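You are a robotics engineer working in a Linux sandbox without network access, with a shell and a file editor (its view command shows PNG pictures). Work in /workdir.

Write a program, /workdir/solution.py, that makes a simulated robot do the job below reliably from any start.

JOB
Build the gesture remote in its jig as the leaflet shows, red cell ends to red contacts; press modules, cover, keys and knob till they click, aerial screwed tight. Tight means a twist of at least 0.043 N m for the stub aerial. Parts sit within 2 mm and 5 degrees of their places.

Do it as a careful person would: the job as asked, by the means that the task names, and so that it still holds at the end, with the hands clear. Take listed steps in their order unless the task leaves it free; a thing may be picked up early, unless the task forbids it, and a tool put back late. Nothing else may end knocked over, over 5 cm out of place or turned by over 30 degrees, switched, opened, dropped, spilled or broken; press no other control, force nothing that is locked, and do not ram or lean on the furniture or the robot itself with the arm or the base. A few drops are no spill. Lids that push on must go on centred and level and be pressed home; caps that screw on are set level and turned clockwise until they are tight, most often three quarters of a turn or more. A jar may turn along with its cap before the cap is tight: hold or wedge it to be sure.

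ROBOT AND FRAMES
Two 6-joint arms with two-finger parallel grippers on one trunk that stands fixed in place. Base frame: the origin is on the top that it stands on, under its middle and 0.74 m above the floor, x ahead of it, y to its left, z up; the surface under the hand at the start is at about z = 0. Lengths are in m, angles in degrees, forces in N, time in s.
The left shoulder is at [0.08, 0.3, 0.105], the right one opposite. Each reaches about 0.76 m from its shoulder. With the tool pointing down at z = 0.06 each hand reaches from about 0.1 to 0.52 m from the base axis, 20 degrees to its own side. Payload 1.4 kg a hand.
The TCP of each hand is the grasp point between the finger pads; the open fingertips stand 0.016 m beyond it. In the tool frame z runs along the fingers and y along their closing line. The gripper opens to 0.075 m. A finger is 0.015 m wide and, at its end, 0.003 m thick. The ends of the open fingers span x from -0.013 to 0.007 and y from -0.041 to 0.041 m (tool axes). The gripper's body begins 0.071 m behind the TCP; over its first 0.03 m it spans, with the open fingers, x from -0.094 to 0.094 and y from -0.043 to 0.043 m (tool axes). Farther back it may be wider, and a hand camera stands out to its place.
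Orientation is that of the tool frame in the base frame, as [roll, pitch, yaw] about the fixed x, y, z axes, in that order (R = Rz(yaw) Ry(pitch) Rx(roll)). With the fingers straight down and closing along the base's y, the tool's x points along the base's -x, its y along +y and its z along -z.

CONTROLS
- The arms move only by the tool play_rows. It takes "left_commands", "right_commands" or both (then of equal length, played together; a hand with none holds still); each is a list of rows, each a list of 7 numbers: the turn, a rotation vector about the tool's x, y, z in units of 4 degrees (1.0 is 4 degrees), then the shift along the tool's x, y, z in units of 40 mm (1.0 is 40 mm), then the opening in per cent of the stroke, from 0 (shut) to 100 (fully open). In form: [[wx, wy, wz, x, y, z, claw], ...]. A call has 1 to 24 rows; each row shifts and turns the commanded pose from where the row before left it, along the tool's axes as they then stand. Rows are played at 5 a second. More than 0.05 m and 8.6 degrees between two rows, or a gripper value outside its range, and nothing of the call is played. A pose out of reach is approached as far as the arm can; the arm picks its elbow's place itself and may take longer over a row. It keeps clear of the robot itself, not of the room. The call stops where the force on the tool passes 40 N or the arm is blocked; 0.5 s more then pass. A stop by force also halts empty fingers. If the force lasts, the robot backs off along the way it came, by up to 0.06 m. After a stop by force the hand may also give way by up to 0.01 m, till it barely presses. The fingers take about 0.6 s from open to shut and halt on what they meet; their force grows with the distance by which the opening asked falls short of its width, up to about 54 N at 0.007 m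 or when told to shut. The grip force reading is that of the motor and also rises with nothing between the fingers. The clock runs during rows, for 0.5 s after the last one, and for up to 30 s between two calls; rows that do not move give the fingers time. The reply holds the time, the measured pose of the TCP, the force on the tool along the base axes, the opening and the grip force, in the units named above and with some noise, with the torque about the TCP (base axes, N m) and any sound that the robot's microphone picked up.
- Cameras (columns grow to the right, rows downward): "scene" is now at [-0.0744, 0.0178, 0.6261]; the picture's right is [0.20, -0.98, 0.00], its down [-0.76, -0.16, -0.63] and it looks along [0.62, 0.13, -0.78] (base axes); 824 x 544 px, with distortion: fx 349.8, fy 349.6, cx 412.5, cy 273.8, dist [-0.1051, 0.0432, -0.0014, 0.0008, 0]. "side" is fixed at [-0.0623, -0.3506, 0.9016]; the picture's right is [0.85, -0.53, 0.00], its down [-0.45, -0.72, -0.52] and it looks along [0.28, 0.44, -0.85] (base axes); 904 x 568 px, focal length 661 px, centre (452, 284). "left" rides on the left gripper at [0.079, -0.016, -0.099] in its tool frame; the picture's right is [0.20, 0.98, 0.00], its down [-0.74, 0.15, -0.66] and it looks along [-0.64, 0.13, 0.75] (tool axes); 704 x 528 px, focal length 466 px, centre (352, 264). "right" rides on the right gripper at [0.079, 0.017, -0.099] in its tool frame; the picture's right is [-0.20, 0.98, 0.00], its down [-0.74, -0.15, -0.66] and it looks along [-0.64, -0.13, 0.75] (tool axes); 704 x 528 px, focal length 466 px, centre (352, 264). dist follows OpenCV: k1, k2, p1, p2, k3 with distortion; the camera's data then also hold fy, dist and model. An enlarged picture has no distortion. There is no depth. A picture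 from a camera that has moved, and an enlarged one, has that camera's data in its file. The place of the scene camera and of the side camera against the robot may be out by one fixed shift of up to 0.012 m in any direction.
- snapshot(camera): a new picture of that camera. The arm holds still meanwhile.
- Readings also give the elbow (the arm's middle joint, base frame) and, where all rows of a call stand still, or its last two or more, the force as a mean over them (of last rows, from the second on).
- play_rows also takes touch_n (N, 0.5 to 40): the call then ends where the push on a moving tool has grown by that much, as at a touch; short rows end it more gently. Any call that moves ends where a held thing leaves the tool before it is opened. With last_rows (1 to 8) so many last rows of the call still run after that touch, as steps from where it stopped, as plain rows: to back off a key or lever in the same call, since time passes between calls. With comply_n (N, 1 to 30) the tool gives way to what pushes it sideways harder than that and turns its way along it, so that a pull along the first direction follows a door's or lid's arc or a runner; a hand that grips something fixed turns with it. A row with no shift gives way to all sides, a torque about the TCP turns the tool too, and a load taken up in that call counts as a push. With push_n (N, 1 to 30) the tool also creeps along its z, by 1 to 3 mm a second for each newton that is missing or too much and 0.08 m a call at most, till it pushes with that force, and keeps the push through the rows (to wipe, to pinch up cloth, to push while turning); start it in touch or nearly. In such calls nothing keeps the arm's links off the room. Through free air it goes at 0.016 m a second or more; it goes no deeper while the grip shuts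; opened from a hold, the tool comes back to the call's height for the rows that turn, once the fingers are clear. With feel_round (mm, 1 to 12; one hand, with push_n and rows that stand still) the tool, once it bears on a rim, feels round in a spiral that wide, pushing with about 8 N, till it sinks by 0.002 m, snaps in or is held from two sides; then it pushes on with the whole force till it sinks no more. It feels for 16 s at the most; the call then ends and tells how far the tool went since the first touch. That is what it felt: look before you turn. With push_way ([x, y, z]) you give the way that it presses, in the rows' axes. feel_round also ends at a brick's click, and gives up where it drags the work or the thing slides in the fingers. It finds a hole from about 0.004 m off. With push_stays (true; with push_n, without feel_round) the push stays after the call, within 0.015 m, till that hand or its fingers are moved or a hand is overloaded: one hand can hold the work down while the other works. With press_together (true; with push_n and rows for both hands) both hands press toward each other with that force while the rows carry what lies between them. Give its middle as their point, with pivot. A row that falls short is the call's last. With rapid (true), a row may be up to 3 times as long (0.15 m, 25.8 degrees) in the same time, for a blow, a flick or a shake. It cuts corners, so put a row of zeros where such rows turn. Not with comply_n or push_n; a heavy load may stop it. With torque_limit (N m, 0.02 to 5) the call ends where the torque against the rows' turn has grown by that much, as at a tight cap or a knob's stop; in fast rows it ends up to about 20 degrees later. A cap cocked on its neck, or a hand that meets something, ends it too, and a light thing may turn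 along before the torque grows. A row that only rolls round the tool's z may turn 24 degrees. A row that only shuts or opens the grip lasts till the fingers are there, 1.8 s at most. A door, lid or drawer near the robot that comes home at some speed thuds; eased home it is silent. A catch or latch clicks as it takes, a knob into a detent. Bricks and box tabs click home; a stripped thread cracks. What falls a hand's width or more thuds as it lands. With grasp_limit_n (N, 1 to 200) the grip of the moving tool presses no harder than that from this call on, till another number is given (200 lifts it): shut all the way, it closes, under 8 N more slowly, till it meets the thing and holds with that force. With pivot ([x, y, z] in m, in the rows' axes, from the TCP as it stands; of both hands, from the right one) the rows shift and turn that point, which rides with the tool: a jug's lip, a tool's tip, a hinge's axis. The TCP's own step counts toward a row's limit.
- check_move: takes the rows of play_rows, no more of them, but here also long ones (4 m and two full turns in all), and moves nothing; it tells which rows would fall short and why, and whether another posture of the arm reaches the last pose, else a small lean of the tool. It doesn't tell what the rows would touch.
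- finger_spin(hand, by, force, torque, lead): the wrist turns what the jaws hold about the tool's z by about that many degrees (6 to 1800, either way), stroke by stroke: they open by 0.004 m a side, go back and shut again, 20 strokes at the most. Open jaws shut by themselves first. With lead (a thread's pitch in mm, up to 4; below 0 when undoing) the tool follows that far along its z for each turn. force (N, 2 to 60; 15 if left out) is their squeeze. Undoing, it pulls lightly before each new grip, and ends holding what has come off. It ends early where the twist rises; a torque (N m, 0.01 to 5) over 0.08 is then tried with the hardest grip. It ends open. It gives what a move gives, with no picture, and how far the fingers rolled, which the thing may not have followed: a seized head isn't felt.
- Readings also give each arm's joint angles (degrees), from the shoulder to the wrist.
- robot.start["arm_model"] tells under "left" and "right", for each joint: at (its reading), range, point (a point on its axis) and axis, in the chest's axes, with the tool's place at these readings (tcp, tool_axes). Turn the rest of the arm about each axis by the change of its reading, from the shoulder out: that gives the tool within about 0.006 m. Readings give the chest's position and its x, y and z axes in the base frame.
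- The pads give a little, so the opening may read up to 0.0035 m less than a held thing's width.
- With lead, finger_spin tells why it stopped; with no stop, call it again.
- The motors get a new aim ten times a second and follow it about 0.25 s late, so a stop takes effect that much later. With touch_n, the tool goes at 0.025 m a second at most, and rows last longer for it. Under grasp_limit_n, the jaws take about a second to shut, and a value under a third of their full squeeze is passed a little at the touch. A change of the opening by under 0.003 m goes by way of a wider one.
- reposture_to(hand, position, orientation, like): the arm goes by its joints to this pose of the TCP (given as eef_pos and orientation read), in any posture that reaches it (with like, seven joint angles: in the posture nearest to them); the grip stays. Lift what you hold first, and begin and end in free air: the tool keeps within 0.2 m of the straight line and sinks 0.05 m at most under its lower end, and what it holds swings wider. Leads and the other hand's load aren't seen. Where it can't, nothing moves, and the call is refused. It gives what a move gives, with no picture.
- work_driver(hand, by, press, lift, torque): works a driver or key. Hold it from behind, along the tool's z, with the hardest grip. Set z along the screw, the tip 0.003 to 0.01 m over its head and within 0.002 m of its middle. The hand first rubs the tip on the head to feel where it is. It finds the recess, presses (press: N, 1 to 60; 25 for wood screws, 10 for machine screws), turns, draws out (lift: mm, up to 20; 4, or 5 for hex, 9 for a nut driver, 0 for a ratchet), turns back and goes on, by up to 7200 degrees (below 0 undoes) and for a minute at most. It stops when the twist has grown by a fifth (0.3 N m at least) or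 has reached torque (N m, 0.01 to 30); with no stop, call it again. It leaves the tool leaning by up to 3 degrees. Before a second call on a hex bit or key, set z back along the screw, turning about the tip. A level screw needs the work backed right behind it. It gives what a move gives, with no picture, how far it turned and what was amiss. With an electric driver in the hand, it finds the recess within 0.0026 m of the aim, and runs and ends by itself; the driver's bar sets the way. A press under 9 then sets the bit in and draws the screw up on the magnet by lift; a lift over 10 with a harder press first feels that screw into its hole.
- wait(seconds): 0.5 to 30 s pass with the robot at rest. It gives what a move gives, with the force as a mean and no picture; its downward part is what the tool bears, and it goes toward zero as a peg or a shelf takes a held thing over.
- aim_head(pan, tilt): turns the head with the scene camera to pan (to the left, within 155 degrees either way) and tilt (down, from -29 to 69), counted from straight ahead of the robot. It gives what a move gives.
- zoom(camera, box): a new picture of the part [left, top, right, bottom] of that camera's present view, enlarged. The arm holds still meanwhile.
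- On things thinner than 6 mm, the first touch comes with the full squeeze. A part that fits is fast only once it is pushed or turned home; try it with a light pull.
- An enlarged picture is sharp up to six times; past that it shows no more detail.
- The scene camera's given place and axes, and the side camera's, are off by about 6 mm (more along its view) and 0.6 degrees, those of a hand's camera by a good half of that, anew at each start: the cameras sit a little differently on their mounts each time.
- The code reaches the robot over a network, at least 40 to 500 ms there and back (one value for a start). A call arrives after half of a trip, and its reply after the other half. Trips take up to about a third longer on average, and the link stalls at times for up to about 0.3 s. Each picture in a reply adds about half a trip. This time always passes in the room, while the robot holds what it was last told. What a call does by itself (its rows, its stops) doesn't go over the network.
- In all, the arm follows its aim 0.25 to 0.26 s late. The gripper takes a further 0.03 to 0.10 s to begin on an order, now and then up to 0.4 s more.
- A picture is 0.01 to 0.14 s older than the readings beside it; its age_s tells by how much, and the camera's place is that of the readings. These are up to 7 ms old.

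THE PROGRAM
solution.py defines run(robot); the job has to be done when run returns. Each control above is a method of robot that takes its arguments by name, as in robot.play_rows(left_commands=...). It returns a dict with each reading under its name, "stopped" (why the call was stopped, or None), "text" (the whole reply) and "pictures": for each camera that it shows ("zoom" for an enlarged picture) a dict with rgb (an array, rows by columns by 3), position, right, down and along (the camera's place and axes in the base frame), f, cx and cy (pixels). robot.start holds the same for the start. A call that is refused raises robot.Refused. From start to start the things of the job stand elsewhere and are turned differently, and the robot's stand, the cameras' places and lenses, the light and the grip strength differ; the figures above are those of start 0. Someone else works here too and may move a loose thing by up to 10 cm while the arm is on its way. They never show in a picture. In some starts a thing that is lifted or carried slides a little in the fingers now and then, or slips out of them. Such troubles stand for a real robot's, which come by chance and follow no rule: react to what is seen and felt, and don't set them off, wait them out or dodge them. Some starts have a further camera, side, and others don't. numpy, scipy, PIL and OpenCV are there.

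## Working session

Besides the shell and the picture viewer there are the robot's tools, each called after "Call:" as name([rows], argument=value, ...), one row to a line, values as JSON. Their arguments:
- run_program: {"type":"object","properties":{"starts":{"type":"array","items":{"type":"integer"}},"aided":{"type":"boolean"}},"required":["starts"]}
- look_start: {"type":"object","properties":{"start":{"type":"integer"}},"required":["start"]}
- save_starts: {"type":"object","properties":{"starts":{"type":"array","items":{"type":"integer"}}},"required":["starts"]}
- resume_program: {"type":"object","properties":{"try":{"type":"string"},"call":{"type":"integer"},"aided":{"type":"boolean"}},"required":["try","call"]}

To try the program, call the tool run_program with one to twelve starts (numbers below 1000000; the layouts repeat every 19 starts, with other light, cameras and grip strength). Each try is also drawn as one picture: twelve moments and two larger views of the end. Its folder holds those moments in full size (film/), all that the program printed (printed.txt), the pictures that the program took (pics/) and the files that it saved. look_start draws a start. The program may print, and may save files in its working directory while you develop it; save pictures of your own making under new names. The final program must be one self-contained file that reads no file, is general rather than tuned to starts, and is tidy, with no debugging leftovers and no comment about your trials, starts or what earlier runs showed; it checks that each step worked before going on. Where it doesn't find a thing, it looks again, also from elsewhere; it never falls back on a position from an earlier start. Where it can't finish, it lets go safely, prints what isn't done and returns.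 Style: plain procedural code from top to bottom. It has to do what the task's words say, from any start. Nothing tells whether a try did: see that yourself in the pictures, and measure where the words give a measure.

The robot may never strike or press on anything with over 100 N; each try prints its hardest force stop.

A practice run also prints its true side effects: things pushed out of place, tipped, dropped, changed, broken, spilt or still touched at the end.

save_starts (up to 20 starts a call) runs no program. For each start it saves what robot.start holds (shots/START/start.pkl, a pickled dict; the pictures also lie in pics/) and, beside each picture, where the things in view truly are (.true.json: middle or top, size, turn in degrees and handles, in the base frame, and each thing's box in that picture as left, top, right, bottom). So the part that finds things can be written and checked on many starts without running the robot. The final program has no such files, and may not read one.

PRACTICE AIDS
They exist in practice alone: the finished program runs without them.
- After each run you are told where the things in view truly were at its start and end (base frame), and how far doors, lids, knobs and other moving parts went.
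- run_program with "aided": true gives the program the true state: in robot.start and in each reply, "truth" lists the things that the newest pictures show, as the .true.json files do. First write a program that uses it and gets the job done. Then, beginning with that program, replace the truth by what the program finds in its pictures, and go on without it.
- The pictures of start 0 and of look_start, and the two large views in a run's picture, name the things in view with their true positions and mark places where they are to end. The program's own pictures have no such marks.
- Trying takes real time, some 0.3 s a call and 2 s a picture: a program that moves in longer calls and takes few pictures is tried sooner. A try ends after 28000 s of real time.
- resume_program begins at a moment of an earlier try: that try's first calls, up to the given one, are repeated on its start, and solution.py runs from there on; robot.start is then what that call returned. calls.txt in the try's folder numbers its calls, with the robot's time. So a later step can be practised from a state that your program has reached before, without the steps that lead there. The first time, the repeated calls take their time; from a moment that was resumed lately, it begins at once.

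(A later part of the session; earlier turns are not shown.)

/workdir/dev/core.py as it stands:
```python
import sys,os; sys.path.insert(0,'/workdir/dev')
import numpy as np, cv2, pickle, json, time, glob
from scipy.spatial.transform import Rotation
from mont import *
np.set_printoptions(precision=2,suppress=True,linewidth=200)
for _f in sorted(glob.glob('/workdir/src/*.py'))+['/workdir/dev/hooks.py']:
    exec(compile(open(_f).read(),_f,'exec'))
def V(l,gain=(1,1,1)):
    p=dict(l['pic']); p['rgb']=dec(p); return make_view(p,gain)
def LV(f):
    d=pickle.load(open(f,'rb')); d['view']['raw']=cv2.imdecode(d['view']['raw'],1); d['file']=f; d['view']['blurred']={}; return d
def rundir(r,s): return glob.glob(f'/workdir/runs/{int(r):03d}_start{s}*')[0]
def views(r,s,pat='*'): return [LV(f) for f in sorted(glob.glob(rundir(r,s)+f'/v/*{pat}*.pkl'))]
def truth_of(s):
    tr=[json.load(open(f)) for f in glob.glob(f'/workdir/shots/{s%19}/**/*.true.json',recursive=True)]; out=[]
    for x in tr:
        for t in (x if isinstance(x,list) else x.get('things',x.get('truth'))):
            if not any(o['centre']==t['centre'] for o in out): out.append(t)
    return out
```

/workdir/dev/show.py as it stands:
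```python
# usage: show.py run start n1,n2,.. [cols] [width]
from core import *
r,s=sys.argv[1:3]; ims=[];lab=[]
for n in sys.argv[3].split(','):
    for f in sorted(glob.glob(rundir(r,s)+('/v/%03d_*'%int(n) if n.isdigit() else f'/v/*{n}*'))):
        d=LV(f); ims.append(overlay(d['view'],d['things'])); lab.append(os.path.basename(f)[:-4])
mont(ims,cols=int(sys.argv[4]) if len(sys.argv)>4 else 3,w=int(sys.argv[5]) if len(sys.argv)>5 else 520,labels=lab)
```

Call:
run_program(starts=[20,21,22,23,26,38])

```text
start 20: the program ran to its end; ended at 1817 s after 1159 calls; force stops 0; side effects: none; picture: runs/020_start20/film.png
truly, at the start (base frame, m): red-tipped cell middle [0.26, 0.418, 0.017], turned 109.0 degrees; red-tipped cell middle [0.154, -0.087, 0.007], turned -113.0 degrees; red-tipped cell middle [0.318, 0.38, 0.025], turned 87.0 degrees; main board middle [0.44, 0.275, 0.043], turned -90.0 degrees; tilt module middle [0.383, -0.279, 0.024], turned 122.0 degrees; screen module middle [0.349, -0.213, 0.025], turned 124.0 degrees; radio module middle [0.479, 0.004, 0.025], turned -172.0 degrees; buzzer middle [0.229, 0.323, 0.025], turned -4.0 degrees; remote cover middle [0.44, -0.155, 0.036], turned -90.0 degrees; blue key cap middle [0.175, -0.184, 0.006], turned -20.0 degrees; purple key cap middle [0.345, -0.11, 0.024], turned 95.0 degrees; yellow key cap middle [0.174, -0.083, 0.008], turned 174.0 degrees; green key cap middle [0.311, -0.126, 0.024], turned -85.0 degrees; red key cap middle [0.215, -0.314, 0.006], turned 6.0 degrees; white key cap middle [0.163, -0.261, 0.006], turned 83.0 degrees; speed knob middle [0.338, 0.222, 0.026], turned -70.0 degrees
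truly, at the end (base frame, m): red-tipped cell middle [0.35, 0.06, 0.028], turned 90.0 degrees; red-tipped cell middle [0.378, 0.06, 0.028], turned -90.0 degrees; red-tipped cell middle [0.322, 0.06, 0.028], turned -90.0 degrees; main board middle [0.351, 0.06, 0.052], turned -90.0 degrees; tilt module middle [0.381, 0.104, 0.045], turned -91.0 degrees; screen module middle [0.379, 0.059, 0.046], turned -90.0 degrees; radio module middle [0.38, 0.016, 0.045], turned -92.0 degrees; buzzer middle [0.331, 0.093, 0.046], turned -90.0 degrees; remote cover middle [0.35, 0.06, 0.049], turned -90.0 degrees; blue key cap middle [0.347, 0.068, 0.064], turned -122.0 degrees; purple key cap middle [0.346, 0.038, 0.064], turned 98.0 degrees; yellow key cap middle [0.346, 0.008, 0.064], turned -120.0 degrees; green key cap middle [0.318, 0.068, 0.064], turned -57.0 degrees; red key cap middle [0.317, 0.038, 0.064], turned 169.0 degrees; white key cap middle [0.317, 0.008, 0.064], turned 173.0 degrees; speed knob middle [0.331, 0.12, 0.066], turned -161.0 degrees
Trying again: the cover is not where it was.
The remote is built.

start 21: the program ran to its end; ended at 537 s after 366 calls; force stops 0; side effects: none; picture: runs/020_start21/film.png
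truly, at the start (base frame, m): red-tipped cell middle [0.268, 0.392, 0.007], turned 56.0 degrees; red-tipped cell middle [0.145, -0.095, 0.007], turned -40.0 degrees; red-tipped cell middle [0.221, 0.062, 0.025], turned -23.0 degrees; main board middle [0.44, 0.225, 0.043], turned -90.0 degrees; tilt module middle [0.444, 0.067, 0.024], turned 38.0 degrees; screen module middle [0.334, -0.279, 0.025], turned -19.0 degrees; radio module middle [0.273, -0.365, 0.007], turned 86.0 degrees; buzzer middle [0.452, 0.126, 0.025], turned 87.0 degrees; remote cover middle [0.458, -0.241, 0.036], turned 98.0 degrees; blue key cap middle [0.496, -0.037, 0.024], turned 69.0 degrees; purple key cap middle [0.345, -0.377, 0.006], turned -144.0 degrees; yellow key cap middle [0.374, -0.099, 0.024], turned 125.0 degrees; green key cap middle [0.234, -0.186, 0.024], turned -158.0 degrees; red key cap middle [0.358, -0.182, 0.024], turned 149.0 degrees; white key cap middle [0.159, -0.143, 0.006], turned 19.0 degrees; speed knob middle [0.347, 0.372, 0.008], turned 171.0 degrees
truly, at the end (base frame, m): red-tipped cell middle [0.322, 0.01, 0.028], turned -90.0 degrees; red-tipped cell middle [0.378, 0.009, 0.028], turned -90.0 degrees; red-tipped cell middle [0.35, 0.01, 0.028], turned 90.0 degrees; main board middle [0.351, 0.009, 0.052], turned -90.0 degrees; tilt module middle [0.381, 0.054, 0.045], turned 88.0 degrees; screen module middle [0.379, 0.009, 0.046], turned 89.0 degrees; radio module middle [0.294, -0.138, 0.025], turned -63.0 degrees; buzzer middle [0.331, 0.042, 0.046], turned 91.0 degrees; remote cover middle [0.458, -0.241, 0.036], turned 98.0 degrees; blue key cap middle [0.496, -0.037, 0.024], turned 69.0 degrees; purple key cap middle [0.345, -0.377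, 0.006], turned -144.0 degrees; yellow key cap middle [0.374, -0.099, 0.024], turned 124.0 degrees; green key cap middle [0.234, -0.186, 0.024], turned -158.0 degrees; red key cap middle [0.358, -0.182, 0.024], turned 149.0 degrees; white key cap middle [0.159, -0.143, 0.006], turned 19.0 degrees; speed knob middle [0.347, 0.372, 0.008], turned 171.0 degrees
Trying again: the radio module is not where it was.
Trying again: no way to grip the radio module.
Trying again: no way to grip the radio module.
Trying again: no way to grip the radio module.
Trying again: no way to grip the radio module.
Trying again: no way to grip the radio module.
Trying again: no way to grip the radio module.
Trying again: no way to grip the radio module.
Stopped: gave up on the radio module.
Not fitted: radio module, cover, blue key, purple key, yellow key, green key, red key, white key, knob, aerial.

start 22: the program ran to its end; ended at 451 s after 225 calls; force stops 0; side effects: none; picture: runs/020_start22/film.png
truly, at the start (base frame, m): red-tipped cell middle [0.101, 0.109, 0.007], turned -17.0 degrees; red-tipped cell middle [0.146, 0.047, 0.021], turned 8.0 degrees; red-tipped cell middle [0.17, 0.137, 0.025], turned -160.0 degrees; main board middle [0.39, 0.275, 0.043], turned -90.0 degrees; tilt module middle [0.4, -0.03, 0.024], turned -174.0 degrees; screen module middle [0.205, 0.05, 0.025], turned -89.0 degrees; radio module middle [0.136, -0.13, 0.009], turned -53.0 degrees; buzzer middle [0.226, 0.43, 0.008], turned 28.0 degrees; remote cover middle [0.358, -0.22, 0.036], turned 86.0 degrees; blue key cap middle [0.188, -0.038, 0.024], turned 0.0 degrees; purple key cap middle [0.386, 0.05, 0.024], turned 79.0 degrees; yellow key cap middle [0.155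, -0.303, 0.006], turned 137.0 degrees; green key cap middle [0.138, -0.087, 0.008], turned -66.0 degrees; red key cap middle [0.193, -0.313, 0.006], turned 171.0 degrees; white key cap middle [0.09, -0.094, 0.006], turned 35.0 degrees; speed knob middle [0.188, 0.382, 0.026], turned -47.0 degrees
truly, at the end (base frame, m): red-tipped cell middle [0.271, 0.061, 0.028], turned -90.0 degrees; red-tipped cell middle [0.146, 0.047, 0.021], turned 8.0 degrees; red-tipped cell middle [0.328, 0.061, 0.028], turned -90.0 degrees; main board middle [0.39, 0.275, 0.043], turned -90.0 degrees; tilt module middle [0.4, -0.03, 0.024], turned -174.0 degrees; screen module middle [0.205, 0.05, 0.025], turned -89.0 degrees; radio module middle [0.136, -0.13, 0.009], turned -53.0 degrees; buzzer middle [0.226, 0.43, 0.008], turned 28.0 degrees; remote cover middle [0.358, -0.22, 0.036], turned 86.0 degrees; blue key cap middle [0.188, -0.038, 0.024], turned 0.0 degrees; purple key cap middle [0.386, 0.05, 0.024], turned 79.0 degrees; yellow key cap middle [0.155, -0.303, 0.006], turned 137.0 degrees; green key cap middle [0.138, -0.087, 0.008], turned -66.0 degrees; red key cap middle [0.193, -0.313, 0.006], turned 171.0 degrees; white key cap middle [0.09, -0.094, 0.006], turned 35.0 degrees; speed knob middle [0.188, 0.382, 0.026], turned -47.0 degrees
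Trying again: the cell is not where it was.
Trying again: the cell is not where it was.
Trying again: the cell is not where it was.
Trying again: the cell is not where it was.
Trying again: the cell is not where it was.
Trying again: the cell is not where it was.
Trying again: the cell is not where it was.
Trying again: the cell is not where it was.
Trying again: the cell is not where it was.
Stopped: gave up on the cell.
Not fitted: cell, board, screen module, tilt module, radio module, buzzer, cover, blue key, purple key, yellow key, green key, red key, white key, knob, aerial.

start 23: the program ran to its end; ended at 1321 s after 891 calls; force stops 0; side effects: none; picture: runs/020_start23/film.png
truly, at the start (base frame, m): red-tipped cell middle [0.168, 0.166, 0.007], turned -53.0 degrees; red-tipped cell middle [0.153, 0.23, 0.007], turned -31.0 degrees; red-tipped cell middle [0.155, 0.211, 0.007], turned 146.0 degrees; main board middle [0.44, 0.175, 0.043], turned -90.0 degrees; tilt module middle [0.185, -0.418, 0.006], turned 28.0 degrees; screen module middle [0.25, -0.398, 0.012], turned -46.0 degrees; radio module middle [0.16, 0.058, 0.007], turned -26.0 degrees; buzzer middle [0.218, 0.222, 0.025], turned -163.0 degrees; remote cover middle [0.347, -0.23, 0.036], turned 13.0 degrees; blue key cap middle [0.247, -0.101, 0.024], turned 139.0 degrees; purple key cap middle [0.175, -0.193, 0.006], turned -34.0 degrees; yellow key cap middle [0.188, -0.269, 0.006], turned -61.0 degrees; green key cap middle [0.345, -0.393, 0.006], turned 41.0 degrees; red key cap middle [0.483, -0.164, 0.024], turned -39.0 degrees; white key cap middle [0.255, -0.067, 0.024], turned 36.0 degrees; speed knob middle [0.192, -0.085, 0.008], turned -54.0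 degrees
truly, at the end (base frame, m): red-tipped cell middle [0.35, -0.04, 0.028], turned 90.0 degrees; red-tipped cell middle [0.378, -0.041, 0.028], turned -90.0 degrees; red-tipped cell middle [0.322, -0.04, 0.028], turned -90.0 degrees; main board middle [0.35, -0.04, 0.052], turned -90.0 degrees; tilt module middle [0.381, 0.005, 0.045], turned -90.0 degrees; screen module middle [0.378, -0.04, 0.046], turned 89.0 degrees; radio module middle [0.38, -0.083, 0.045], turned 89.0 degrees; buzzer middle [0.33, -0.007, 0.046], turned 179.0 degrees; remote cover middle [0.35, -0.04, 0.049], turned -90.0 degrees; blue key cap middle [0.346, -0.032, 0.064], turned 148.0 degrees; purple key cap middle [0.346, -0.062, 0.064], turned -36.0 degrees; yellow key cap middle [0.346, -0.092, 0.064], turned 46.0 degrees; green key cap middle [0.317, -0.032, 0.064], turned 96.0 degrees; red key cap middle [0.317, -0.062, 0.064], turned -64.0 degrees; white key cap middle [0.317, -0.092, 0.064], turned 36.0 degrees; speed knob middle [0.331, 0.02, 0.066], turned -25.0 degrees
Trying again: the fingers did not get round the cell.
Trying again: the cover slipped from the fingers.
The remote is built.

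start 26: the program ran to its end; ended at 841 s after 631 calls; force stops 9, the hardest at 59 N; side effects: none; picture: runs/020_start26/film.png
truly, at the start (base frame, m): red-tipped cell middle [0.146, 0.222, 0.007], turned 165.0 degrees; red-tipped cell middle [0.142, -0.095, 0.007], turned 157.0 degrees; red-tipped cell middle [0.337, 0.341, 0.025], turned 59.0 degrees; main board middle [0.44, 0.275, 0.043], turned -90.0 degrees; tilt module middle [0.227, 0.207, 0.024], turned 45.0 degrees; screen module middle [0.182, 0.016, 0.009], turned -69.0 degrees; radio module middle [0.268, -0.226, 0.025], turned -2.0 degrees; buzzer middle [0.246, 0.108, 0.025], turned 175.0 degrees; remote cover middle [0.426, -0.14, 0.036], turned -107.0 degrees; blue key cap middle [0.357, -0.286, 0.008], turned -180.0 degrees; purple key cap middle [0.143, -0.135, 0.006], turned -87.0 degrees; yellow key cap middle [0.18, -0.13, 0.006], turned 157.0 degrees; green key cap middle [0.393, -0.275, 0.024], turned 171.0 degrees; red key cap middle [0.19, -0.224, 0.006], turned -96.0 degrees; white key cap middle [0.31, -0.261, 0.024], turned 35.0 degrees; speed knob middle [0.369, 0.418, 0.012], turned 3.0 degrees
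truly, at the end (base frame, m): red-tipped cell middle [0.323, 0.06, 0.028], turned -90.0 degrees; red-tipped cell middle [0.35, 0.06, 0.028], turned 90.0 degrees; red-tipped cell middle [0.378, 0.06, 0.028], turned -90.0 degrees; main board middle [0.351, 0.06, 0.052], turned -90.0 degrees; tilt module middle [0.228, 0.206, 0.024], turned 45.0 degrees; screen module middle [0.379, 0.06, 0.046], turned 89.0 degrees; radio module middle [0.381, 0.017, 0.045], turned 89.0 degrees; buzzer middle [0.331, 0.093, 0.046], turned -1.0 degrees; remote cover middle [0.426, -0.14, 0.036], turned -107.0 degrees; blue key cap middle [0.357, -0.286, 0.008], turned -180.0 degrees; purple key cap middle [0.143, -0.135, 0.006], turned -87.0 degrees; yellow key cap middle [0.18, -0.13, 0.006], turned 157.0 degrees; green key cap middle [0.393, -0.275, 0.024], turned 171.0 degrees; red key cap middle [0.19, -0.224, 0.006], turned -96.0 degrees; white key cap middle [0.31, -0.261, 0.024], turned 35.0 degrees; speed knob middle [0.369, 0.418, 0.012], turned 3.0 degrees
Trying again: the screen module did not go in.
Trying again: the left hand was stopped.
Trying again: the left hand was stopped.
Trying again: the left hand was stopped.
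Trying again: the left hand was stopped.
Trying again: the left hand was stopped.
Trying again: the left hand was stopped.
Trying again: the left hand was stopped.
Trying again: the left hand was stopped.
Trying again: the left hand was stopped.
Stopped: gave up on the tilt module.
Not fitted: tilt module, cover, blue key, purple key, yellow key, green key, red key, white key, knob, aerial.

start 38: the program ran to its end; ended at 1323 s after 886 calls; force stops 0; side effects: none; picture: runs/020_start38/film.png
truly, at the start (base frame, m): red-tipped cell middle [0.148, 0.19, 0.007], turned 166.0 degrees; red-tipped cell middle [0.273, 0.256, 0.025], turned 97.0 degrees; red-tipped cell middle [0.213, 0.564, 0.007], turned -173.0 degrees; main board middle [0.44, 0.375, 0.043], turned -90.0 degrees; tilt module middle [0.229, -0.246, 0.006], turned -22.0 degrees; screen module middle [0.483, 0.044, 0.025], turned 98.0 degrees; radio module middle [0.19, -0.113, 0.007], turned 111.0 degrees; buzzer middle [0.348, 0.417, 0.025], turned 110.0 degrees; remote cover middle [0.403, -0.147, 0.036], turned 0.0 degrees; blue key cap middle [0.161, -0.164, 0.006], turned -3.0 degrees; purple key cap middle [0.213, 0.234, 0.024], turned -155.0 degrees; yellow key cap middle [0.211, -0.159, 0.024], turned 48.0 degrees; green key cap middle [0.145, 0.004, 0.006], turned -137.0 degrees; red key cap middle [0.262, 0.047, 0.024], turned -23.0 degrees; white key cap middle [0.156, 0.121, 0.006], turned 164.0 degrees; speed knob middle [0.171, 0.235, 0.008], turned 62.0 degrees
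truly, at the end (base frame, m): red-tipped cell middle [0.378, 0.16, 0.028], turned -90.0 degrees; red-tipped cell middle [0.322, 0.16, 0.028], turned -90.0 degrees; main board middle [0.35, 0.16, 0.052], turned -91.0 degrees; screen module middle [0.378, 0.16, 0.046], turned 90.0 degrees; radio module middle [0.38, 0.117, 0.045], turned 89.0 degrees; buzzer middle [0.33, 0.193, 0.046], turned 179.0 degrees; remote cover middle [0.35, 0.16, 0.049], turned -90.0 degrees; blue key cap middle [0.346, 0.168, 0.064], turned 82.0 degrees; purple key cap middle [0.346, 0.138, 0.064], turned -156.0 degrees; yellow key cap middle [0.346, 0.108, 0.064], turned -144.0 degrees; green key cap middle [0.317, 0.169, 0.064], turned -94.0 degrees; red key cap middle [0.317, 0.139, 0.064], turned -73.0 degrees; white key cap middle [0.317, 0.109, 0.064], turned -133.0 degrees; speed knob middle [0.331, 0.22, 0.066], turned -121.0 degrees; stub aerial middle [0.383, 0.091, 0.098], turned 112.0 degrees; yellow duster middle [0.138, -0.572, 0.026], its own corners [[0.203, -0.639, 0.014], [0.099, -0.653, 0.009], [0.035, -0.514, 0.024], [0.228, -0.545, 0.019]], 29% lying open
Trying again: the cover is not where it was.
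The remote is built.
```

```bash
cd /workdir; for s in 20 23 38; do echo == $s; grep -h " spin \|gap under\|DONE aerial" runs/020_start$s/log.txt | awk '/spin/{printf "%s/%s ", $6, $8; next} {print ""; print}' | cut -c1-600; done; echo; for s in 20 23 38; do echo == $s; grep -h "ERR\|NOT YET\|fell short\|END" runs/020_start$s/log.txt | cut -c1-200; done
```

```text
== 20
0.04/0.06 0.06/0.05 0.06/0.02 0.05/0.02 0.05/0.03 0.04/0.04 0.05/0.04 0.03/0.07 0.05/0.05 0.03/0.05 0.05/0.05 0.04/0.04 0.05/0.03 0.04/0.01 0.06/0.05 0.06/0.03 0.02/0.06 0.04/0.08 0.06/0.01 0.05/0.05 0.04/0.02 0.05/0.04 0.07/-0.01 0.03/0.06 0.06/0.06 0.18/0.06 
 1801  104 gap under 0.75 [-0.6 0.3 0.8 0.9 1.6 0.5]

 1807  105 DONE aerial fast True off 2.77
== 23
0.07/0.09 0.07/0.03 0.06/0.03 0.08/0.06 0.06/0.07 0.07/0.09 0.07/0.03 0.08/0.07 0.08/0.03 0.06/0.06 0.07/0.05 0.09/0.06 0.21/0.05 
 1308  101 gap under 0.80 [-0.4 -0.1 0.1 0.1 0.8 0.3]

 1312  102 DONE aerial fast True off 1.30
== 38
0.07/0.05 0.07/0.05 0.06/0.05 0.05/0.04 0.04/0.05 0.06/0.03 0.05/0.06 0.06/0.03 0.03/0.02 0.04/0.06 0.04/0.03 0.08/0.08 0.18/0.06 
 1308   90 gap under 0.77 [-0.4 0.4 -0.3 1.3 1.3 0.4]

 1313   90 DONE aerial fast True off 1.30

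== 20
  468   45 NOT YET board fast False off 6.11
  472   45 NOT YET board fast False off 5.91
  509   49 NOT YET board fast False off 4.90
  512   50 NOT YET board fast False off 4.59
  836   67 ERR 530 the cover is not where it was 
 1817  105 END 1158 [] MB 251
== 23
  120   32 travel fell short 25.75 0.98
  133   35 ERR 79 the fingers did not get round the cell 
  135   35 travel fell short 21.01 1.48
  214   41 NOT YET cell fast False off 8.34
  661   69 ERR 449 the cover slipped from the fingers 
 1321  102 END 890 [] MB 232
== 38
  574   60 ERR 388 the cover is not where it was 
  716   66 NOT YET cover fast False off 2.33
 1323   90 END 885 [] MB 231
```

```bash
cd /workdir; W=190 ./lg 20 21 400 "radio|ERR" | tail -n 26; echo; W=190 ./lg 20 22 400 "cell|ERR|found" | tail -n 30
```

```text
  395   47 look radio module (0.34 0.38) [-2.2 -8.1 -0.9] 174.17 -2.01
  395   48 plan radio module right 21.18 False tilt 24.95 7.53 3.19
  415   48 in hand radio module 0.35 [2.9 -0.1 0.8 -0.7 0.9 -0.9] w 17.10 [35.2 38.4 28.0 33.5 28.5 29.0 26.9 22.4]
  422   49 look radio module (0.57 0.78) [-7.1 18.2 -7.0] 177.78 16.18
  422   49 checkpoint 279 after radio module
  422   49 plan radio module right 21.89 False tilt 28.88 16.77 176.88
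  433   50 look radio module None None None None
  433   50 ERR 283 the radio module is not where it was 
  433   50 checkpoint 283 after radio module
  490   59 found radio module [296.2 -147.7 22.2] 176.72 0.45 0.68
  490   59 ERR 328 no way to grip the radio module 
  490   59 checkpoint 328 after radio module
  528   61 ERR 362 no way to grip the radio module 
  528   61 checkpoint 362 after radio module
  528   61 ERR 362 no way to grip the radio module 
  528   61 checkpoint 362 after radio module
  528   61 ERR 362 no way to grip the radio module 
  528   61 checkpoint 362 after radio module
  528   61 ERR 362 no way to grip the radio module 
  528   61 checkpoint 362 after radio module
  528   61 ERR 362 no way to grip the radio module 
  528   61 checkpoint 362 after radio module
  528   61 ERR 362 no way to grip the radio module 
  528   61 checkpoint 362 after radio module
  528   61 ERR 362 gave up on the radio module 
  537   61 END 365 ['radio module', 'cover', 'blue key', 'purple key', 'yellow key', 'green key', 'red key', 'white key', 'knob', 'aerial'] MB 217

  306   50 look cell None None None None
  306   50 ERR 161 the cell is not where it was 
  306   50 checkpoint 161 after cell
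  320   52 found cell [147.4 53.7 22.4] 38.09 0.64 0.81
  320   52 plan cell left 2.80 True tilt 7.88 603.96 90.48
  332   53 look cell None None None None
  332   53 ERR 173 the cell is not where it was 
  332   53 checkpoint 173 after cell
  346   55 found cell [147.4 53.7 22.3] 37.89 0.63 0.81
  346   55 plan cell left 2.80 True tilt 7.68 602.64 90.49
  359   56 look cell None None None None
  359   56 ERR 185 the cell is not where it was 
  359   56 checkpoint 185 after cell
  373   57 found cell [147.5 53.7 22.3] 38.15 0.64 0.81
  373   58 plan cell left 2.80 True tilt 7.93 603.03 89.83
  385   58 look cell None None None None
  385   58 ERR 197 the cell is not where it was 
  385   58 checkpoint 197 after cell
  400   60 found cell [147.4 53.7 22.4] 38.15 0.64 0.81
  400   61 plan cell left 2.80 True tilt 7.95 603.17 90.55
  412   62 look cell None None None None
  412   62 ERR 209 the cell is not where it was 
  412   62 checkpoint 209 after cell
  426   63 found cell [147.4 53.7 22.4] 38.01 0.63 0.81
  426   63 plan cell left 2.80 True tilt 7.82 604.21 90.43
  439   64 look cell None None None None
  439   64 ERR 221 the cell is not where it was 
  439   64 checkpoint 221 after cell
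  439   64 ERR 221 gave up on the cell 
  450   64 END 224 ['cell', 'board', 'screen module', 'tilt module', 'radio module', 'buzzer', 'cover', 'blue key', 'purple key', 'yellow key', 'green key', 'red key', 'white key', 'knob', '
```

```bash
cd /workdir; ls -l --time-style=full-iso runs/020_start20/solution.py runs/020_start20/end_zoom.jpg runs/020_start22/end_zoom.jpg runs/019_start4/film.png runs/017_start0/film.png | cut -c30-; W=230 ./lg 20 26 2000 "." | grep -v "sink\|checkpoint\|locate\|remote\|view" | awk '$1>=640' | head -n 34; cat src/55_find.py
```

```text
964 1970-01-01 00:00:00.000000000 +0000 runs/017_start0/film.png
960 1970-01-01 00:00:00.000000000 +0000 runs/019_start4/film.png
981 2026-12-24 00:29:54.757107273 +0000 runs/020_start20/end_zoom.jpg
093 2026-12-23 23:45:35.519125439 +0000 runs/020_start20/solution.py
881 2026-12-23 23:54:47.228823034 +0000 runs/020_start22/end_zoom.jpg
  642   79 look tilt module (0.47 0.88) [-1.0 -0.3 -1.3] 1.85 16.47
  642   79 plan tilt module left 0.43 True tilt 1.85 5.80 12.10
  650   79   reply 496 stopped in row 2 (left hand): the force on the tool passed its limit at 48 N (the readings are from after the   F [-2.3 0.4 16.0] [-0.1 0.1 -1.3]
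  650   79 ERR 496 the left hand was stopped 
  650   79 plan radio module right 1.76 True tilt 9.86 486.71 97.23
  672   80 look radio module (0.70 0.55) [1.2 -1.7 -2.2] 1.48 15.43
  672   80 plan radio module right 0.99 True tilt 9.79 2.19 1.26
  681   80 grip 18.00 17.00 [-1.3 -0.8 -0.5] gap 5.00
  688   81 in hand radio module 0.35 [0.0 0.4 -1.0 -0.6 1.2 -0.6] w 17.00 [35.5 35.4 23.1 37.9 23.8 31.3 33.9 15.1]
  688   81 aimed 2.18 1.42
  694   81 in hand radio module 0.43 [0.7 0.2 -0.8 -0.8 0.2 -0.2] w 17.00 [42.7 42.7 42.8 36.9 27.5 33.1 26.0 28.8]
  694   81 aimed 2.12 2.02
  701   81 over radio module [-0.3 -0.5 7.1] [0.0 0.0 0.0]
  702   81 lowered radio module [-0.4 -0.6 3.0]
  705   81 pushed 7 [-0.2 -0.6 1.2] False
  707   81   reply 531  {'heard': 'snap'} F [0.2 0.1 0.0] [1.8 3.4 11.3]
  707   81 pushed 11 [-0.5 -0.6 -1.1] True
  707   81 release gap 2.00
  711   82 placed radio module [66.0 61.8 36.2] 0.42 [0.4 0.1 0.2 0.4 0.3 -1.1] off 0.83
  711   82 DONE radio module fast True off 0.83
  711   82 plan buzzer left 0.67 True tilt 0.19 531.92 22.35
  728   83 look buzzer (0.87 0.52) [0.1 0.5 -1.3] 0.25 16.63
  728   83 plan buzzer left 0.02 True tilt 0.25 0.63 0.93
  736   83 grip 16.00 15.90 [0.9 -2.1 0.4] gap 5.00
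  748   83 in hand buzzer 0.58 [0.4 1.8 0.0 -1.0 0.5 0.7] w 15.90 []
  748   83 aimed 1.79 1.37
  754   83 in hand buzzer 0.59 [-0.1 -0.1 0.0 0.2 -0.1 0.6] w 15.90 []
  754   83 aimed 1.80 1.59
  758   84 over buzzer [-0.4 0.7 5.9] [0.0 0.0 0.0]
  760   84 lowered buzzer [0.5 0.4 1.6]
  762   84   reply 568  {'heard': 'snap'} F [-2.1 1.4 5.1] [-0.1 0.0 -0.1]
  762   84 pushed 7 [0.8 1.1 -0.6] True
  762   84 release gap 5.00
  766   84 placed buzzer [73.1 66.2 66.6] 0.56 [0.0 -0.1 -0.5 0.3 -0.5 -1.2] off 0.39
# ---------------------------------------------------------------- finding the parts

def set_exposure(job, view):
    """Scale a view's brightness so that mat and table look as they should."""
    grid = picture_grid(view, 24)
    expected = look_along(view, bench_things(job) + loose_things(job) + view['in front'], grid)[4]
    scales = np.geomspace(0.2, 2.5, 60, dtype=np.float32)
    seen = sample(smooth_image(view, 1.5), grid)
    fits = np.log(TINT_ODDS[expected, tint_index(seen * scales[:, None, None])] + 1e-5).sum(1)
    view['gain'] = view['gain'] * scales[(gaussian_filter(fits, 2) - 10 * np.log(scales) ** 2).argmax()]


def outline_mask(view, things, grow):
    mask = np.zeros(view['size'][::-1], np.uint8)
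    for shape, T in things:
        points = carry(T, shape['corners'])
        pixels, ahead = project(view, points), carry(inverse(view['T']), points)[:, 2] > 0.02
        for ring in shape['rings']:
            if ahead[ring].all():
                cv2.fillConvexPoly(mask, cv2.convexHull(np.clip(pixels[ring], -2e4, 2e4).astype(np.int32)), 1)
    return cv2.dilate(mask, np.ones((2 * int(grow) + 1,) * 2, np.uint8)) > 0


def robot_mask(job, view):
    """Where a view may show the robot."""
    if view['in front']:
        return outline_mask(view, view['in front'] + held_things(arm_of(job, view['camera'])), 3)
    solids, hands = [cone('any', 0, 0, 0, 45, 115), box('any', -40, 0, 0, 200, 100, 50)], []
    for arm in job['arms']:
        foot = arm['foot'][:2] + arm['errors'][6:8]
        solids += [box('any', *foot / MM - [6, 0], 0, 5, 92, 210), cone('any', *foot / MM, 0, 140, 90)]
        balls = arm_balls(arm, joints_for(arm, arm['read'])) / MM
        solids += [cone('any', x, y, z - 0.7 * r, z + 0.7 * r, 2.2 * r, sides=8) for (x, y, z), r in zip(balls, BALL_RADII / MM)]
        hands.append((make_shape(finger_solids(arm['opening']) + PALM), hand_pose(arm)))
    return outline_mask(view, hands + [(make_shape(solids), np.eye(4))], 2)


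def unexplained_patches(job, view):
    """Patches in a view that have a loose part's colour and are no known thing; small black ones come last."""
    shares = colour_shares(smooth_image(view))
    scale = view['f'] / max(view['T'][2, 3], 0.1)
    known, robot = outline_mask(view, loose_things(job), 3 * MM * scale + 1), robot_mask(job, view)
    built, patches = built_solids(job) + JIG, []
    for colour in {part['colour'] for part in job['parts'] if not part['done']}:
        same = [solid for solid in built if LOOKS_LIKE.get(solid[0], solid[0]) in (colour, 'any')
                or (solid[0], colour) == ('board', 'green')]
        mask = (shares[colour] + shares['green'] * (colour == 'board') > 0.5) & ~known
        if same:
            mask &= ~outline_mask(view, [(make_shape(same), job['bench'])], 2.5 * MM * scale + 1)
        core = np.ones((max(2, int((6 if colour in ('white', 'black') else 1.5) * MM * scale + 0.5)),) * 2, np.uint8)
        _, labels, stats, middles = cv2.connectedComponentsWithStats(cv2.morphologyEx(mask.astype(np.uint8), cv2.MORPH_OPEN, core))
        on_robot = np.bincount(labels[robot], minlength=len(stats)) / stats[:, 4].clip(1)
        largest = max(part['shape']['radius'] for part in job['parts'] if part['colour'] == colour and not part['done'])
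        for (_, _, wide, high, area), middle, share in zip(stats[1:], middles[1:], on_robot[1:]):
            point = at_height(view, middle, MAT_TOP)
            metres = carry(inverse(view['T']), point)[2] / view['f']
            if (on_table(job, point) and metres > 0 and 25 * MM ** 2 < area * metres ** 2 < 6 * largest ** 2
                    and (share < 0.25 or colour not in ('white', 'black'))):
                patches.append({'colour': colour, 'pixel': middle, 'point': point, 'size': max(wide, high) * metres,
                                'area': area * metres ** 2})
    return sorted(patches, key=lambda patch: (patch['colour'] in ('black', 'white') and patch['area'] < 0.002, -patch['area']))


def evidence_maps(view, part, pixels, cell):
    """For each of a part's colours: how much the pixels speak for it and against the ground."""
    own = {LOOKS_LIKE.get(name, name) for name in part['shape']['colours']}
    shares = colour_shares(sample(smooth_image(view, max(0.5, 0.3 * cell)), pixels), own)
    ground = shares['mat'] + shares['wood']
    shares['board'] = shares['green'] = shares['board'] + shares['green']
    usable = in_picture(view, pixels, 1) & (sample(outline_mask(view, view['in front'], 2).astype(np.float32), pixels) < 0.5)
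    maps = {name: 0.5 - 0.8 * ground if name == 'any' else 1.4 * shares[name] - 0.4 - 0.4 * ground for name in own}
    return {name: (value * usable).astype(np.float32) for name, value in maps.items()}


def painted(view, part, T, pixels, nearer_than=np.inf):
    """Which of the pixels a part at T would show in each of its colours; sides count less, as they mirror the ground."""
    shape = part['shape']
    distance, face = cast_rays(shape, T, view['T'][:3, 3], rays(view, pixels.reshape(-1, 2)))
    names = np.array([LOOKS_LIKE.get(name, name) for name in shape['colours']])[shape['owner'][face]]
    weight = (distance < nearer_than) * np.where((names == 'white') & (shape['planes'][face, :3] @ T[2, :3] < 0.4), 0.2, 1.0)
    return {name: ((names == name) * weight).reshape(pixels.shape[:2]).astype(np.float32) for name in set(names)}


def pixel_window(middle, cell, half):
    steps = np.arange(-half, half + 1) * cell
    return np.stack(np.meshgrid(steps, steps), -1) + middle


def resting_pose(view, part, R, pixel, level):
    """A part turned by R, with its middle at the pixel and its lowest point at the level."""
    shape = part['shape']
    rise = -((shape['corners'] - shape['middle']) @ R[2]).min()
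    return pose(at_height(view, pixel, level + rise), R) @ pose(-shape['middle'])


def lowest(part, T):
    return carry(T, part['shape']['corners'])[:, 2].min()


def agreement(job, view, part, T):
    """How much of the view a part at T explains, in square mm, and what share of its own outline that is."""
    middle = carry(T, part['shape']['middle'])
    metres = np.linalg.norm(middle - view['T'][:3, 3]) / view['f']
    cell = 1.2 * part['shape']['radius'] / metres / 24
    pixels = pixel_window(project(view, middle), cell, 24)
    behind = look_along(view, bench_things(job)[:1], pixels.reshape(-1, 2))[0] + 3 * MM
    maps, masks = evidence_maps(view, part, pixels, cell), painted(view, part, T, pixels, behind)
    total = sum((maps[name] * mask).sum() for name, mask in masks.items())
    shown = sum(((maps[name] != 0) * mask).sum() for name, mask in masks.items())
    return total * (cell * metres / MM) ** 2, total / max(shown, 0.4 * sum(mask.sum() for mask in masks.values()), 1)


def bore_forward(view, part, T):
    """Turn a cap's pose end for end if the end that faces the camera says so."""
    height = part['shape']['high'][2]
    facing = T[:3, 2] @ unit(view['T'][:3, 3] - T[:3, 3])
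    ring = carry(turns_about(UP, 16), np.array([[1.0, 0, 0], [2.0, 0, 0], [4.8, 0, 0], [5.8, 0, 0]]) * MM)
    light = sample(smooth_image(view), project(view, carry(T, ring + UP * height * (facing > 0)))).sum(-1)
    hollow = np.median(light[:, :2]) < 0.85 * np.median(light[:, 2:])
    if abs(facing) > 0.25 and hollow != (facing < 0):
        return T @ pose(UP * height, turn(ASIDE, 180))
    return T


def propped(job, part, T):
    """Whether a part at T lies in one of its own ways, or leans on something."""
    if tipping(part, T[2, :3])[0] < 6:
        return True
    corners = carry(T, part['shape']['corners'])
    points = np.vstack([np.linspace(corners[a], corners[b], 8) for a, b in part['shape']['edges']])
    chart = height_map(fixed_things(job) + loose_things(job, part), T[:3, 3], part['shape']['radius'] + 0.02, MM)
    heights = heights_at(widened(chart, 2 * MM), points)
    return np.any((heights > points[:, 2] - 2.5 * MM) & (heights > points[:, 2].min() + 3 * MM))


def refine(job, view, part, T, tilt, twists=(0,)):
    """Fit a loose part's edges, letting it tilt by about that many degrees. Gives the pose and how good it is."""
    shape, big = part['shape'], part['shape']['radius'] > 0.05
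    others = bench_things(job) + loose_things(job, part)
    size = view['f'] / np.linalg.norm(T[:3, 3] - view['T'][:3, 3]) * MM
    rise = 10 if big else 2.5 if view['in front'] else 0.5 + tilt / 4
    weights = weights_from(spread([20, 20, rise], [tilt, tilt, 12]), T[:3, :3] @ shape['middle'])
    aligned = coarse_align(view, shape, T, others, int((12 if big else 4) * size) + 1, twists)
    reaches = [int(np.clip(r * size, 2, 24)) for r in ((6, 3, 1.5, 1) if big else (2.4, 1.3, 0.7))]
    T, share, _ = fit_edges([view], shape, aligned, others, T, weights, reaches, 250)
    area, fill = agreement(job, view, part, T)
    score = (area + 0.5 * (shape['radius'] / MM) ** 2 * share) * (0.3 + share) * (1 if propped(job, part, T) else 0.7)
    return {'part': part, 'T': T, 'share': share, 'fill': fill, 'score': score}


def likely_poses(job, view, part, pixel, reach):
    """The poses, lying any way within some metres of a pixel, in which a part best covers its colours; and how they may tilt."""
    shape, ground = part['shape'], at_height(view, pixel, MAT_TOP)
    cell = 1.25 * shape['radius'] * view['f'] / np.linalg.norm(ground - view['T'][:3, 3]) / 16
    slack = int(np.ceil(reach / (1.25 * shape['radius'] / 16)))
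    maps = evidence_maps(view, part, pixel_window(pixel, cell, 16 + slack), cell)
    window, trials, chosen = pixel_window(pixel, cell, 16), [], []
    level = MAT_TOP * (within_mat(job, ground) > -0.005)
    for index, up in enumerate(part['lies']):
        same = np.sum(carry(part['turns'], up[None])[:, 0] @ up > 0.999)
        for facing in np.arange(0, 360 / same, 15):
            R = turn(UP, facing) @ turn_between(up, UP)
            masks = painted(view, part, resting_pose(view, part, R, pixel, level), window)
            scores = sum(cv2.matchTemplate(maps[name], mask, cv2.TM_CCORR) for name, mask in masks.items())
            _, score, _, at = cv2.minMaxLoc(scores)
            trials.append((score * (1.15 if index == 0 else 1), index, R, pixel + (np.array(at) - slack) * cell))
    trials.sort(key=lambda trial: -trial[0])
    for score, index, R, middle in trials:
        alike = [other for other in chosen if other[0] == index]
        if score > max(0.75 * trials[0][0], 0) and len(chosen) < 6 and len(alike) < 2 and all(
                apart(pose(R=R) @ part['turns'], pose(R=other[1]))[1].min() > 35 for other in alike):
            chosen.append((index, R, middle))
    poses = []
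    for index, R, middle in chosen:
        built = view['T'][2, 3] + rays(view, middle)[2] * min(look_along(view, bench_things(job), middle[None])[0][0], 2)
        for level in (0, MAT_TOP, built):
            T = resting_pose(view, part, R, middle, level)
            inside = within_mat(job, carry(T, shape['middle']))
            if (inside < 0.008 if level == 0 else inside > -0.002 if level == MAT_TOP else level > MAT_TOP + 2 * MM):
                poses.append((T, 1 if index == 0 else 2.5 if index < len(part['rests']) else 9))
    return poses


def is_twin(job, view, part, T):
    """Whether a part at T would show just where another of its sort is known to be."""
    sight = unit(carry(T, part['shape']['middle']) - view['T'][:3, 3])
    return any(np.linalg.norm(np.cross(carry(other['T'], other['shape']['middle']) - view['T'][:3, 3], sight)) < 6 * MM
               for other in job['parts'] if other is not part and other['name'] == part['name'] and other['T'] is not None)


def search(job, view, part, pixel, reach):
    """The likeliest pose of a part near a pixel, with how good it is; or None."""
    twists = (0, -5, 5) if part['shape']['radius'] > 0.02 else (0,)
    known = [] if part['T'] is None or np.linalg.norm(project(view, carry(part['T'], part['shape']['middle'])) - pixel) > 1 else [part['T']]
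    found = ([refine(job, view, part, T, tilt, twists) for T, tilt in likely_poses(job, view, part, pixel, reach)]
             + [refine(job, view, part, T, 1.5, twists) for T in known])
    log(job, '  search', part['name'], [(round(f['score']), round(float(f['share']), 2), round(float(f['fill']), 2), round(float(angle_between(f['T'][:3, 2], UP)))) for f in found])  #DEV
    best = max([one for one in found if not is_twin(job, view, part, one['T'])], key=lambda one: one['score'], default=None)
    if best is None or (best['fill'] < 0.3 and best['share'] < 0.5):
        return None
    freed = refine(job, view, part, best['T'], 8)
    best = freed if freed['score'] > 1.07 * best['score'] else best
    if part['kind'] in ('key', 'knob'):
        best['T'] = bore_forward(view, part, best['T'])
    return best if best['share'] > 0.28 else None


def well_in_view(view, part, T):
    pixels = project(view, carry(T, part['shape']['corners']))
    return in_picture(view, pixels, 3).mean() > (0.6 if part['shape']['radius'] > 0.05 else 0.97)


def is_missing(job, part):
    return part['T'] is None and not part['done'] and all(arm['held'] is not part for arm in job['arms'])


def covered(view, things, pixel):
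    return outline_mask(view, things, 4)[tuple(np.round(pixel[::-1]).astype(int))]


def forget_absent(job, view):
    """Forget the places of loose parts where the view shows bare ground."""
    robot, shares = robot_mask(job, view), colour_shares(smooth_image(view))
    for part in job['parts']:
        if part['T'] is not None and not part['done'] and well_in_view(view, part, part['T']):
            outline = outline_mask(view, [(part['shape'], part['T'])], 0)
            rows, columns = np.nonzero(outline & ~robot)
            if len(rows) > 0.8 * outline.sum() > 0:
                some = np.c_[columns, rows][::len(rows) // 200 + 1]
                open_to_view = look_along(view, [(part['shape'], part['T'])] + bench_things(job)[:1], some)[1] != 1
                if open_to_view.mean() > 0.7 and (shares['mat'] + shares['wood'])[rows, columns].mean() > 0.88:
                    log(job, 'gone', part['name'])  #DEV
                    part['T'] = None


def explain_view(job, view):
    """Give the unexplained patches in a view to the missing parts that suit them best."""
    taken = []
    for patch in unexplained_patches(job, view)[:10]:
        kinds = {part['name']: part for part in job['parts'][::-1] if is_missing(job, part) and part['colour'] == patch['colour']
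                 and 0.03 < patch['area'] / part['shape']['radius'] ** 2 < 6}
        if not covered(view, taken, patch['pixel']):
            found = [search(job, view, part, patch['pixel'], 0.9 * part['shape']['radius']) for part in kinds.values()]
            best = max([one for one in found if one], key=lambda one: one['score'], default=None)
            if best:
                part = best['part']
                taken.append((part['shape'], best['T']))
                if well_in_view(view, part, best['T']) and best['share'] * best['fill'] > 0.2:
                    part['T'] = best['T']
                    log(job, 'found', part['name'], carry(best['T'], part['shape']['middle']) / MM, angle_between(best['T'][:3, 2], UP), best['share'], best['fill'])  #DEV


def scan(job, camera):
    """Look over all that a camera sees, with a closer look at each patch that may be a missing part."""
    view = take_view(job, camera)
    if job['eyes'][camera]['gain'] is None:
        balance_colours(job, view)
    set_exposure(job, view)
    forget_absent(job, view)
    log_view(job, 'scan ' + camera, view, loose_things(job))  #DEV
    looked = []
    for patch in unexplained_patches(job, view):
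        if (any(is_missing(job, part) and part['colour'] == patch['colour'] for part in job['parts']) and len(looked) < 25
                and not covered(view, loose_things(job), patch['pixel'])
                and all(np.linalg.norm(patch['point'] - point) > 0.02 for point in looked)):
            looked.append(patch['point'])
            close = take_view(job, camera, patch['point'], max(0.1, 1.5 * patch['size']))
            set_exposure(job, close)
            explain_view(job, close)
            log_view(job, 'close ' + patch['colour'], close, loose_things(job))  #DEV


def aim_head(job, pan):
    note_reply(job, job['robot'].aim_head(pan=float(pan), tilt=55))


def survey(job, wanted):
    """Look for parts with the head, with the arms put in one place and another. False if some stay missing."""
    ahead = heading(job['bench'][:3, 3]) / 2
    for short_by in (0, 50, 100):
        for pan in (ahead, ahead + 30, ahead - 30):
            if any(is_missing(job, part) for part in wanted):
                for arm in job['arms']:
                    park(job, arm, short_by)
                aim_head(job, pan)
                scan(job, 'scene')
    return not any(is_missing(job, part) for part in wanted)


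def comb(job, part):
    """Look for a part with the hands' cameras, over the whole bench and from several sides."""
    spots = [job['bench'][:3, 3] * [1, 1, 0]] + [np.array([x, y, 0]) for y in (0.15, 0.4, -0.15, -0.4) for x in (0.42, 0.17)]
    for swivel in (0, 80, -80):
        for spot in spots:
            arm = job['arms'][int(spot[1] < 0)]
            if is_missing(job, part) and on_table(job, spot - [0.05, 0, 0]):
                take_turn(job, arm)
                set_opening(arm, 0.075)
                try:
                    travel(job, arm, viewpoint(job, arm, spot, swivel, 0, 0, 0.2))
                except RuntimeError:
                    continue
                scan(job, arm['side'])


def seek(job, part):
    """Find a part that is not where it was: from where the hand stands, then with the head, then with both hands."""
    for arm in job['arms']:
        if arm['parked'] is None:
            scan(job, arm['side'])
    if not survey(job, [part]):
        comb(job, part)
    if is_missing(job, part):
        part['tries'] += 2
        raise RuntimeError('the %s was not found' % part['name'])
```

```bash
cd /workdir; W=250 ./lg 20 26 2000 "." | grep -v "checkpoint\|locate\|remote" | awk '($1>=615 && $1<=652) || ($1>=780 && $1<=800)' | head -n 40; python dev/show.py 20 26 look_tilt 3 400 | tail -1; ls runs/020_start26/v | grep look_tilt
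```

```text
  621   77 look tilt module (0.56 0.84) [-1.9 0.2 -3.2] 0.64 14.55
  621   78 plan tilt module left 0.61 True tilt 9.36 5.32 8.72
  624   78    sink 22.00 [-2.5 1.9 22.8] [0.3 0.1 -0.1]
  625   78    sink 14 [0.5 -0.9 15.1] [0.2 -0.1 -0.3]
  626   78    sink 9 [0.7 -0.4 8.6] [0.2 -0.1 -0.1]
  627   78    sink 4 [-0.4 -0.4 6.7] [0.1 -0.1 -0.1]
  628   78    sink 0 [-2.9 2.0 3.0] [0.4 0.4 -0.0]
  629   78   reply 477 stopped in row 2 (left hand): the force on the tool passed its limit at 47 N (the readings are from after the   F [-1.6 1.0 16.6] [0.0 -0.2 0.2]
  629   78 ERR 477 the left hand was stopped 
  629   78 plan tilt module left 0.47 True tilt 9.36 24.03 0.21
  632   78 look tilt module (0.47 0.88) [0.9 -0.6 -0.1] 0.44 17.97
  632   78 plan tilt module left 0.50 True tilt 10.10 0.99 0.93
  634   78    sink 22.00 [-2.0 2.4 25.0] [0.5 0.5 0.9]
  635   78    sink 14 [0.6 0.6 14.3] [-0.1 0.2 0.2]
  636   78    sink 9 [1.2 -1.1 9.4] [-0.2 -0.0 -0.2]
  637   78    sink 4 [-0.2 0.4 5.7] [-0.3 -0.1 -0.1]
  638   78    sink 0 [-2.7 1.2 2.5] [0.1 0.5 -0.2]
  639   78   reply 486 stopped in row 2 (left hand): the force on the tool passed its limit at 44 N (the readings are from after the   F [-1.1 1.7 16.5] [-0.5 0.4 -0.8]
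  639   78 ERR 486 the left hand was stopped 
  639   78 plan tilt module left 0.49 True tilt 10.10 24.50 0.28
  642   79 look tilt module (0.47 0.88) [-1.0 -0.3 -1.3] 1.85 16.47
  642   79 plan tilt module left 0.43 True tilt 1.85 5.80 12.10
  645   79    sink 22.00 [0.3 2.4 22.2] [-0.1 0.5 0.8]
  646   79    sink 14 [0.2 0.3 13.5] [0.1 0.3 0.1]
  648   79    sink 9 [0.2 -0.5 9.1] [0.1 0.3 -0.1]
  648   79    sink 4 [0.2 0.7 7.7] [0.1 0.0 0.1]
  650   79    sink 0 [-1.9 2.7 4.2] [1.0 0.2 -0.2]
  650   79   reply 496 stopped in row 2 (left hand): the force on the tool passed its limit at 48 N (the readings are from after the   F [-2.3 0.4 16.0] [-0.1 0.1 -1.3]
  650   79 ERR 496 the left hand was stopped 
  650   79 plan radio module right 1.76 True tilt 9.86 486.71 97.23
  781   86 look tilt module (0.54 0.80) [0.7 -0.7 0.4] 0.88 18.37
  781   86 plan tilt module left 0.23 True tilt 0.88 1.43 0.32
  784   86    sink 22.00 [-1.0 0.3 24.2] [0.5 0.6 -0.2]
  784   86    sink 14 [-1.6 1.3 13.8] [0.2 0.3 -0.2]
  786   86    sink 9 [0.9 -0.4 9.9] [-0.1 0.1 0.1]
  786   86    sink 4 [0.4 0.3 7.3] [-0.1 0.1 -0.0]
  788   86    sink 0 [-1.9 2.7 3.4] [0.4 0.3 0.1]
  788   86   reply 591 stopped in row 2 (left hand): the force on the tool passed its limit at 50 N (the readings are from after the   F [-5.4 -2.1 15.0] [0.2 -0.1 0.8]
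  788   86 ERR 591 the left hand was stopped 
  788   86 plan tilt module left 0.24 True tilt 0.88 23.46 0.63
116_look_tilt_module.pkl
117_look_tilt_module.pkl
118_look_tilt_module.pkl
133_look_tilt_module.pkl
134_look_tilt_module.pkl
135_look_tilt_module.pkl
136_look_tilt_module.pkl
137_look_tilt_module.pkl
138_look_tilt_module.pkl
```

View /workdir/runs/020_start26/film/10_702s.png

```text
The path /workdir/runs/020_start26/film/10_702s.png does not exist. Please provide a valid path.
```

```bash
cd /workdir; python dev/show.py 20 26 116,133 2 500 | tail -1; cp /tmp/a.png /tmp/b.png; python - <<'EOF'
import cv2,glob,numpy as np
a=cv2.imread('/tmp/b.png'); f=sorted(glob.glob('/workdir/runs/020_start26/film/*'));print(f[-3:])
b=cv2.imread(f[-2]); b=cv2.resize(b,(a.shape[1],int(b.shape[0]*a.shape[1]/b.shape[1])))
cv2.imwrite('/tmp/a.png',np.vstack([a,b]))
EOF
```

```text
['/workdir/runs/020_start26/film/09_618s.png', '/workdir/runs/020_start26/film/10_727s.png', '/workdir/runs/020_start26/film/11_841s.png']
```

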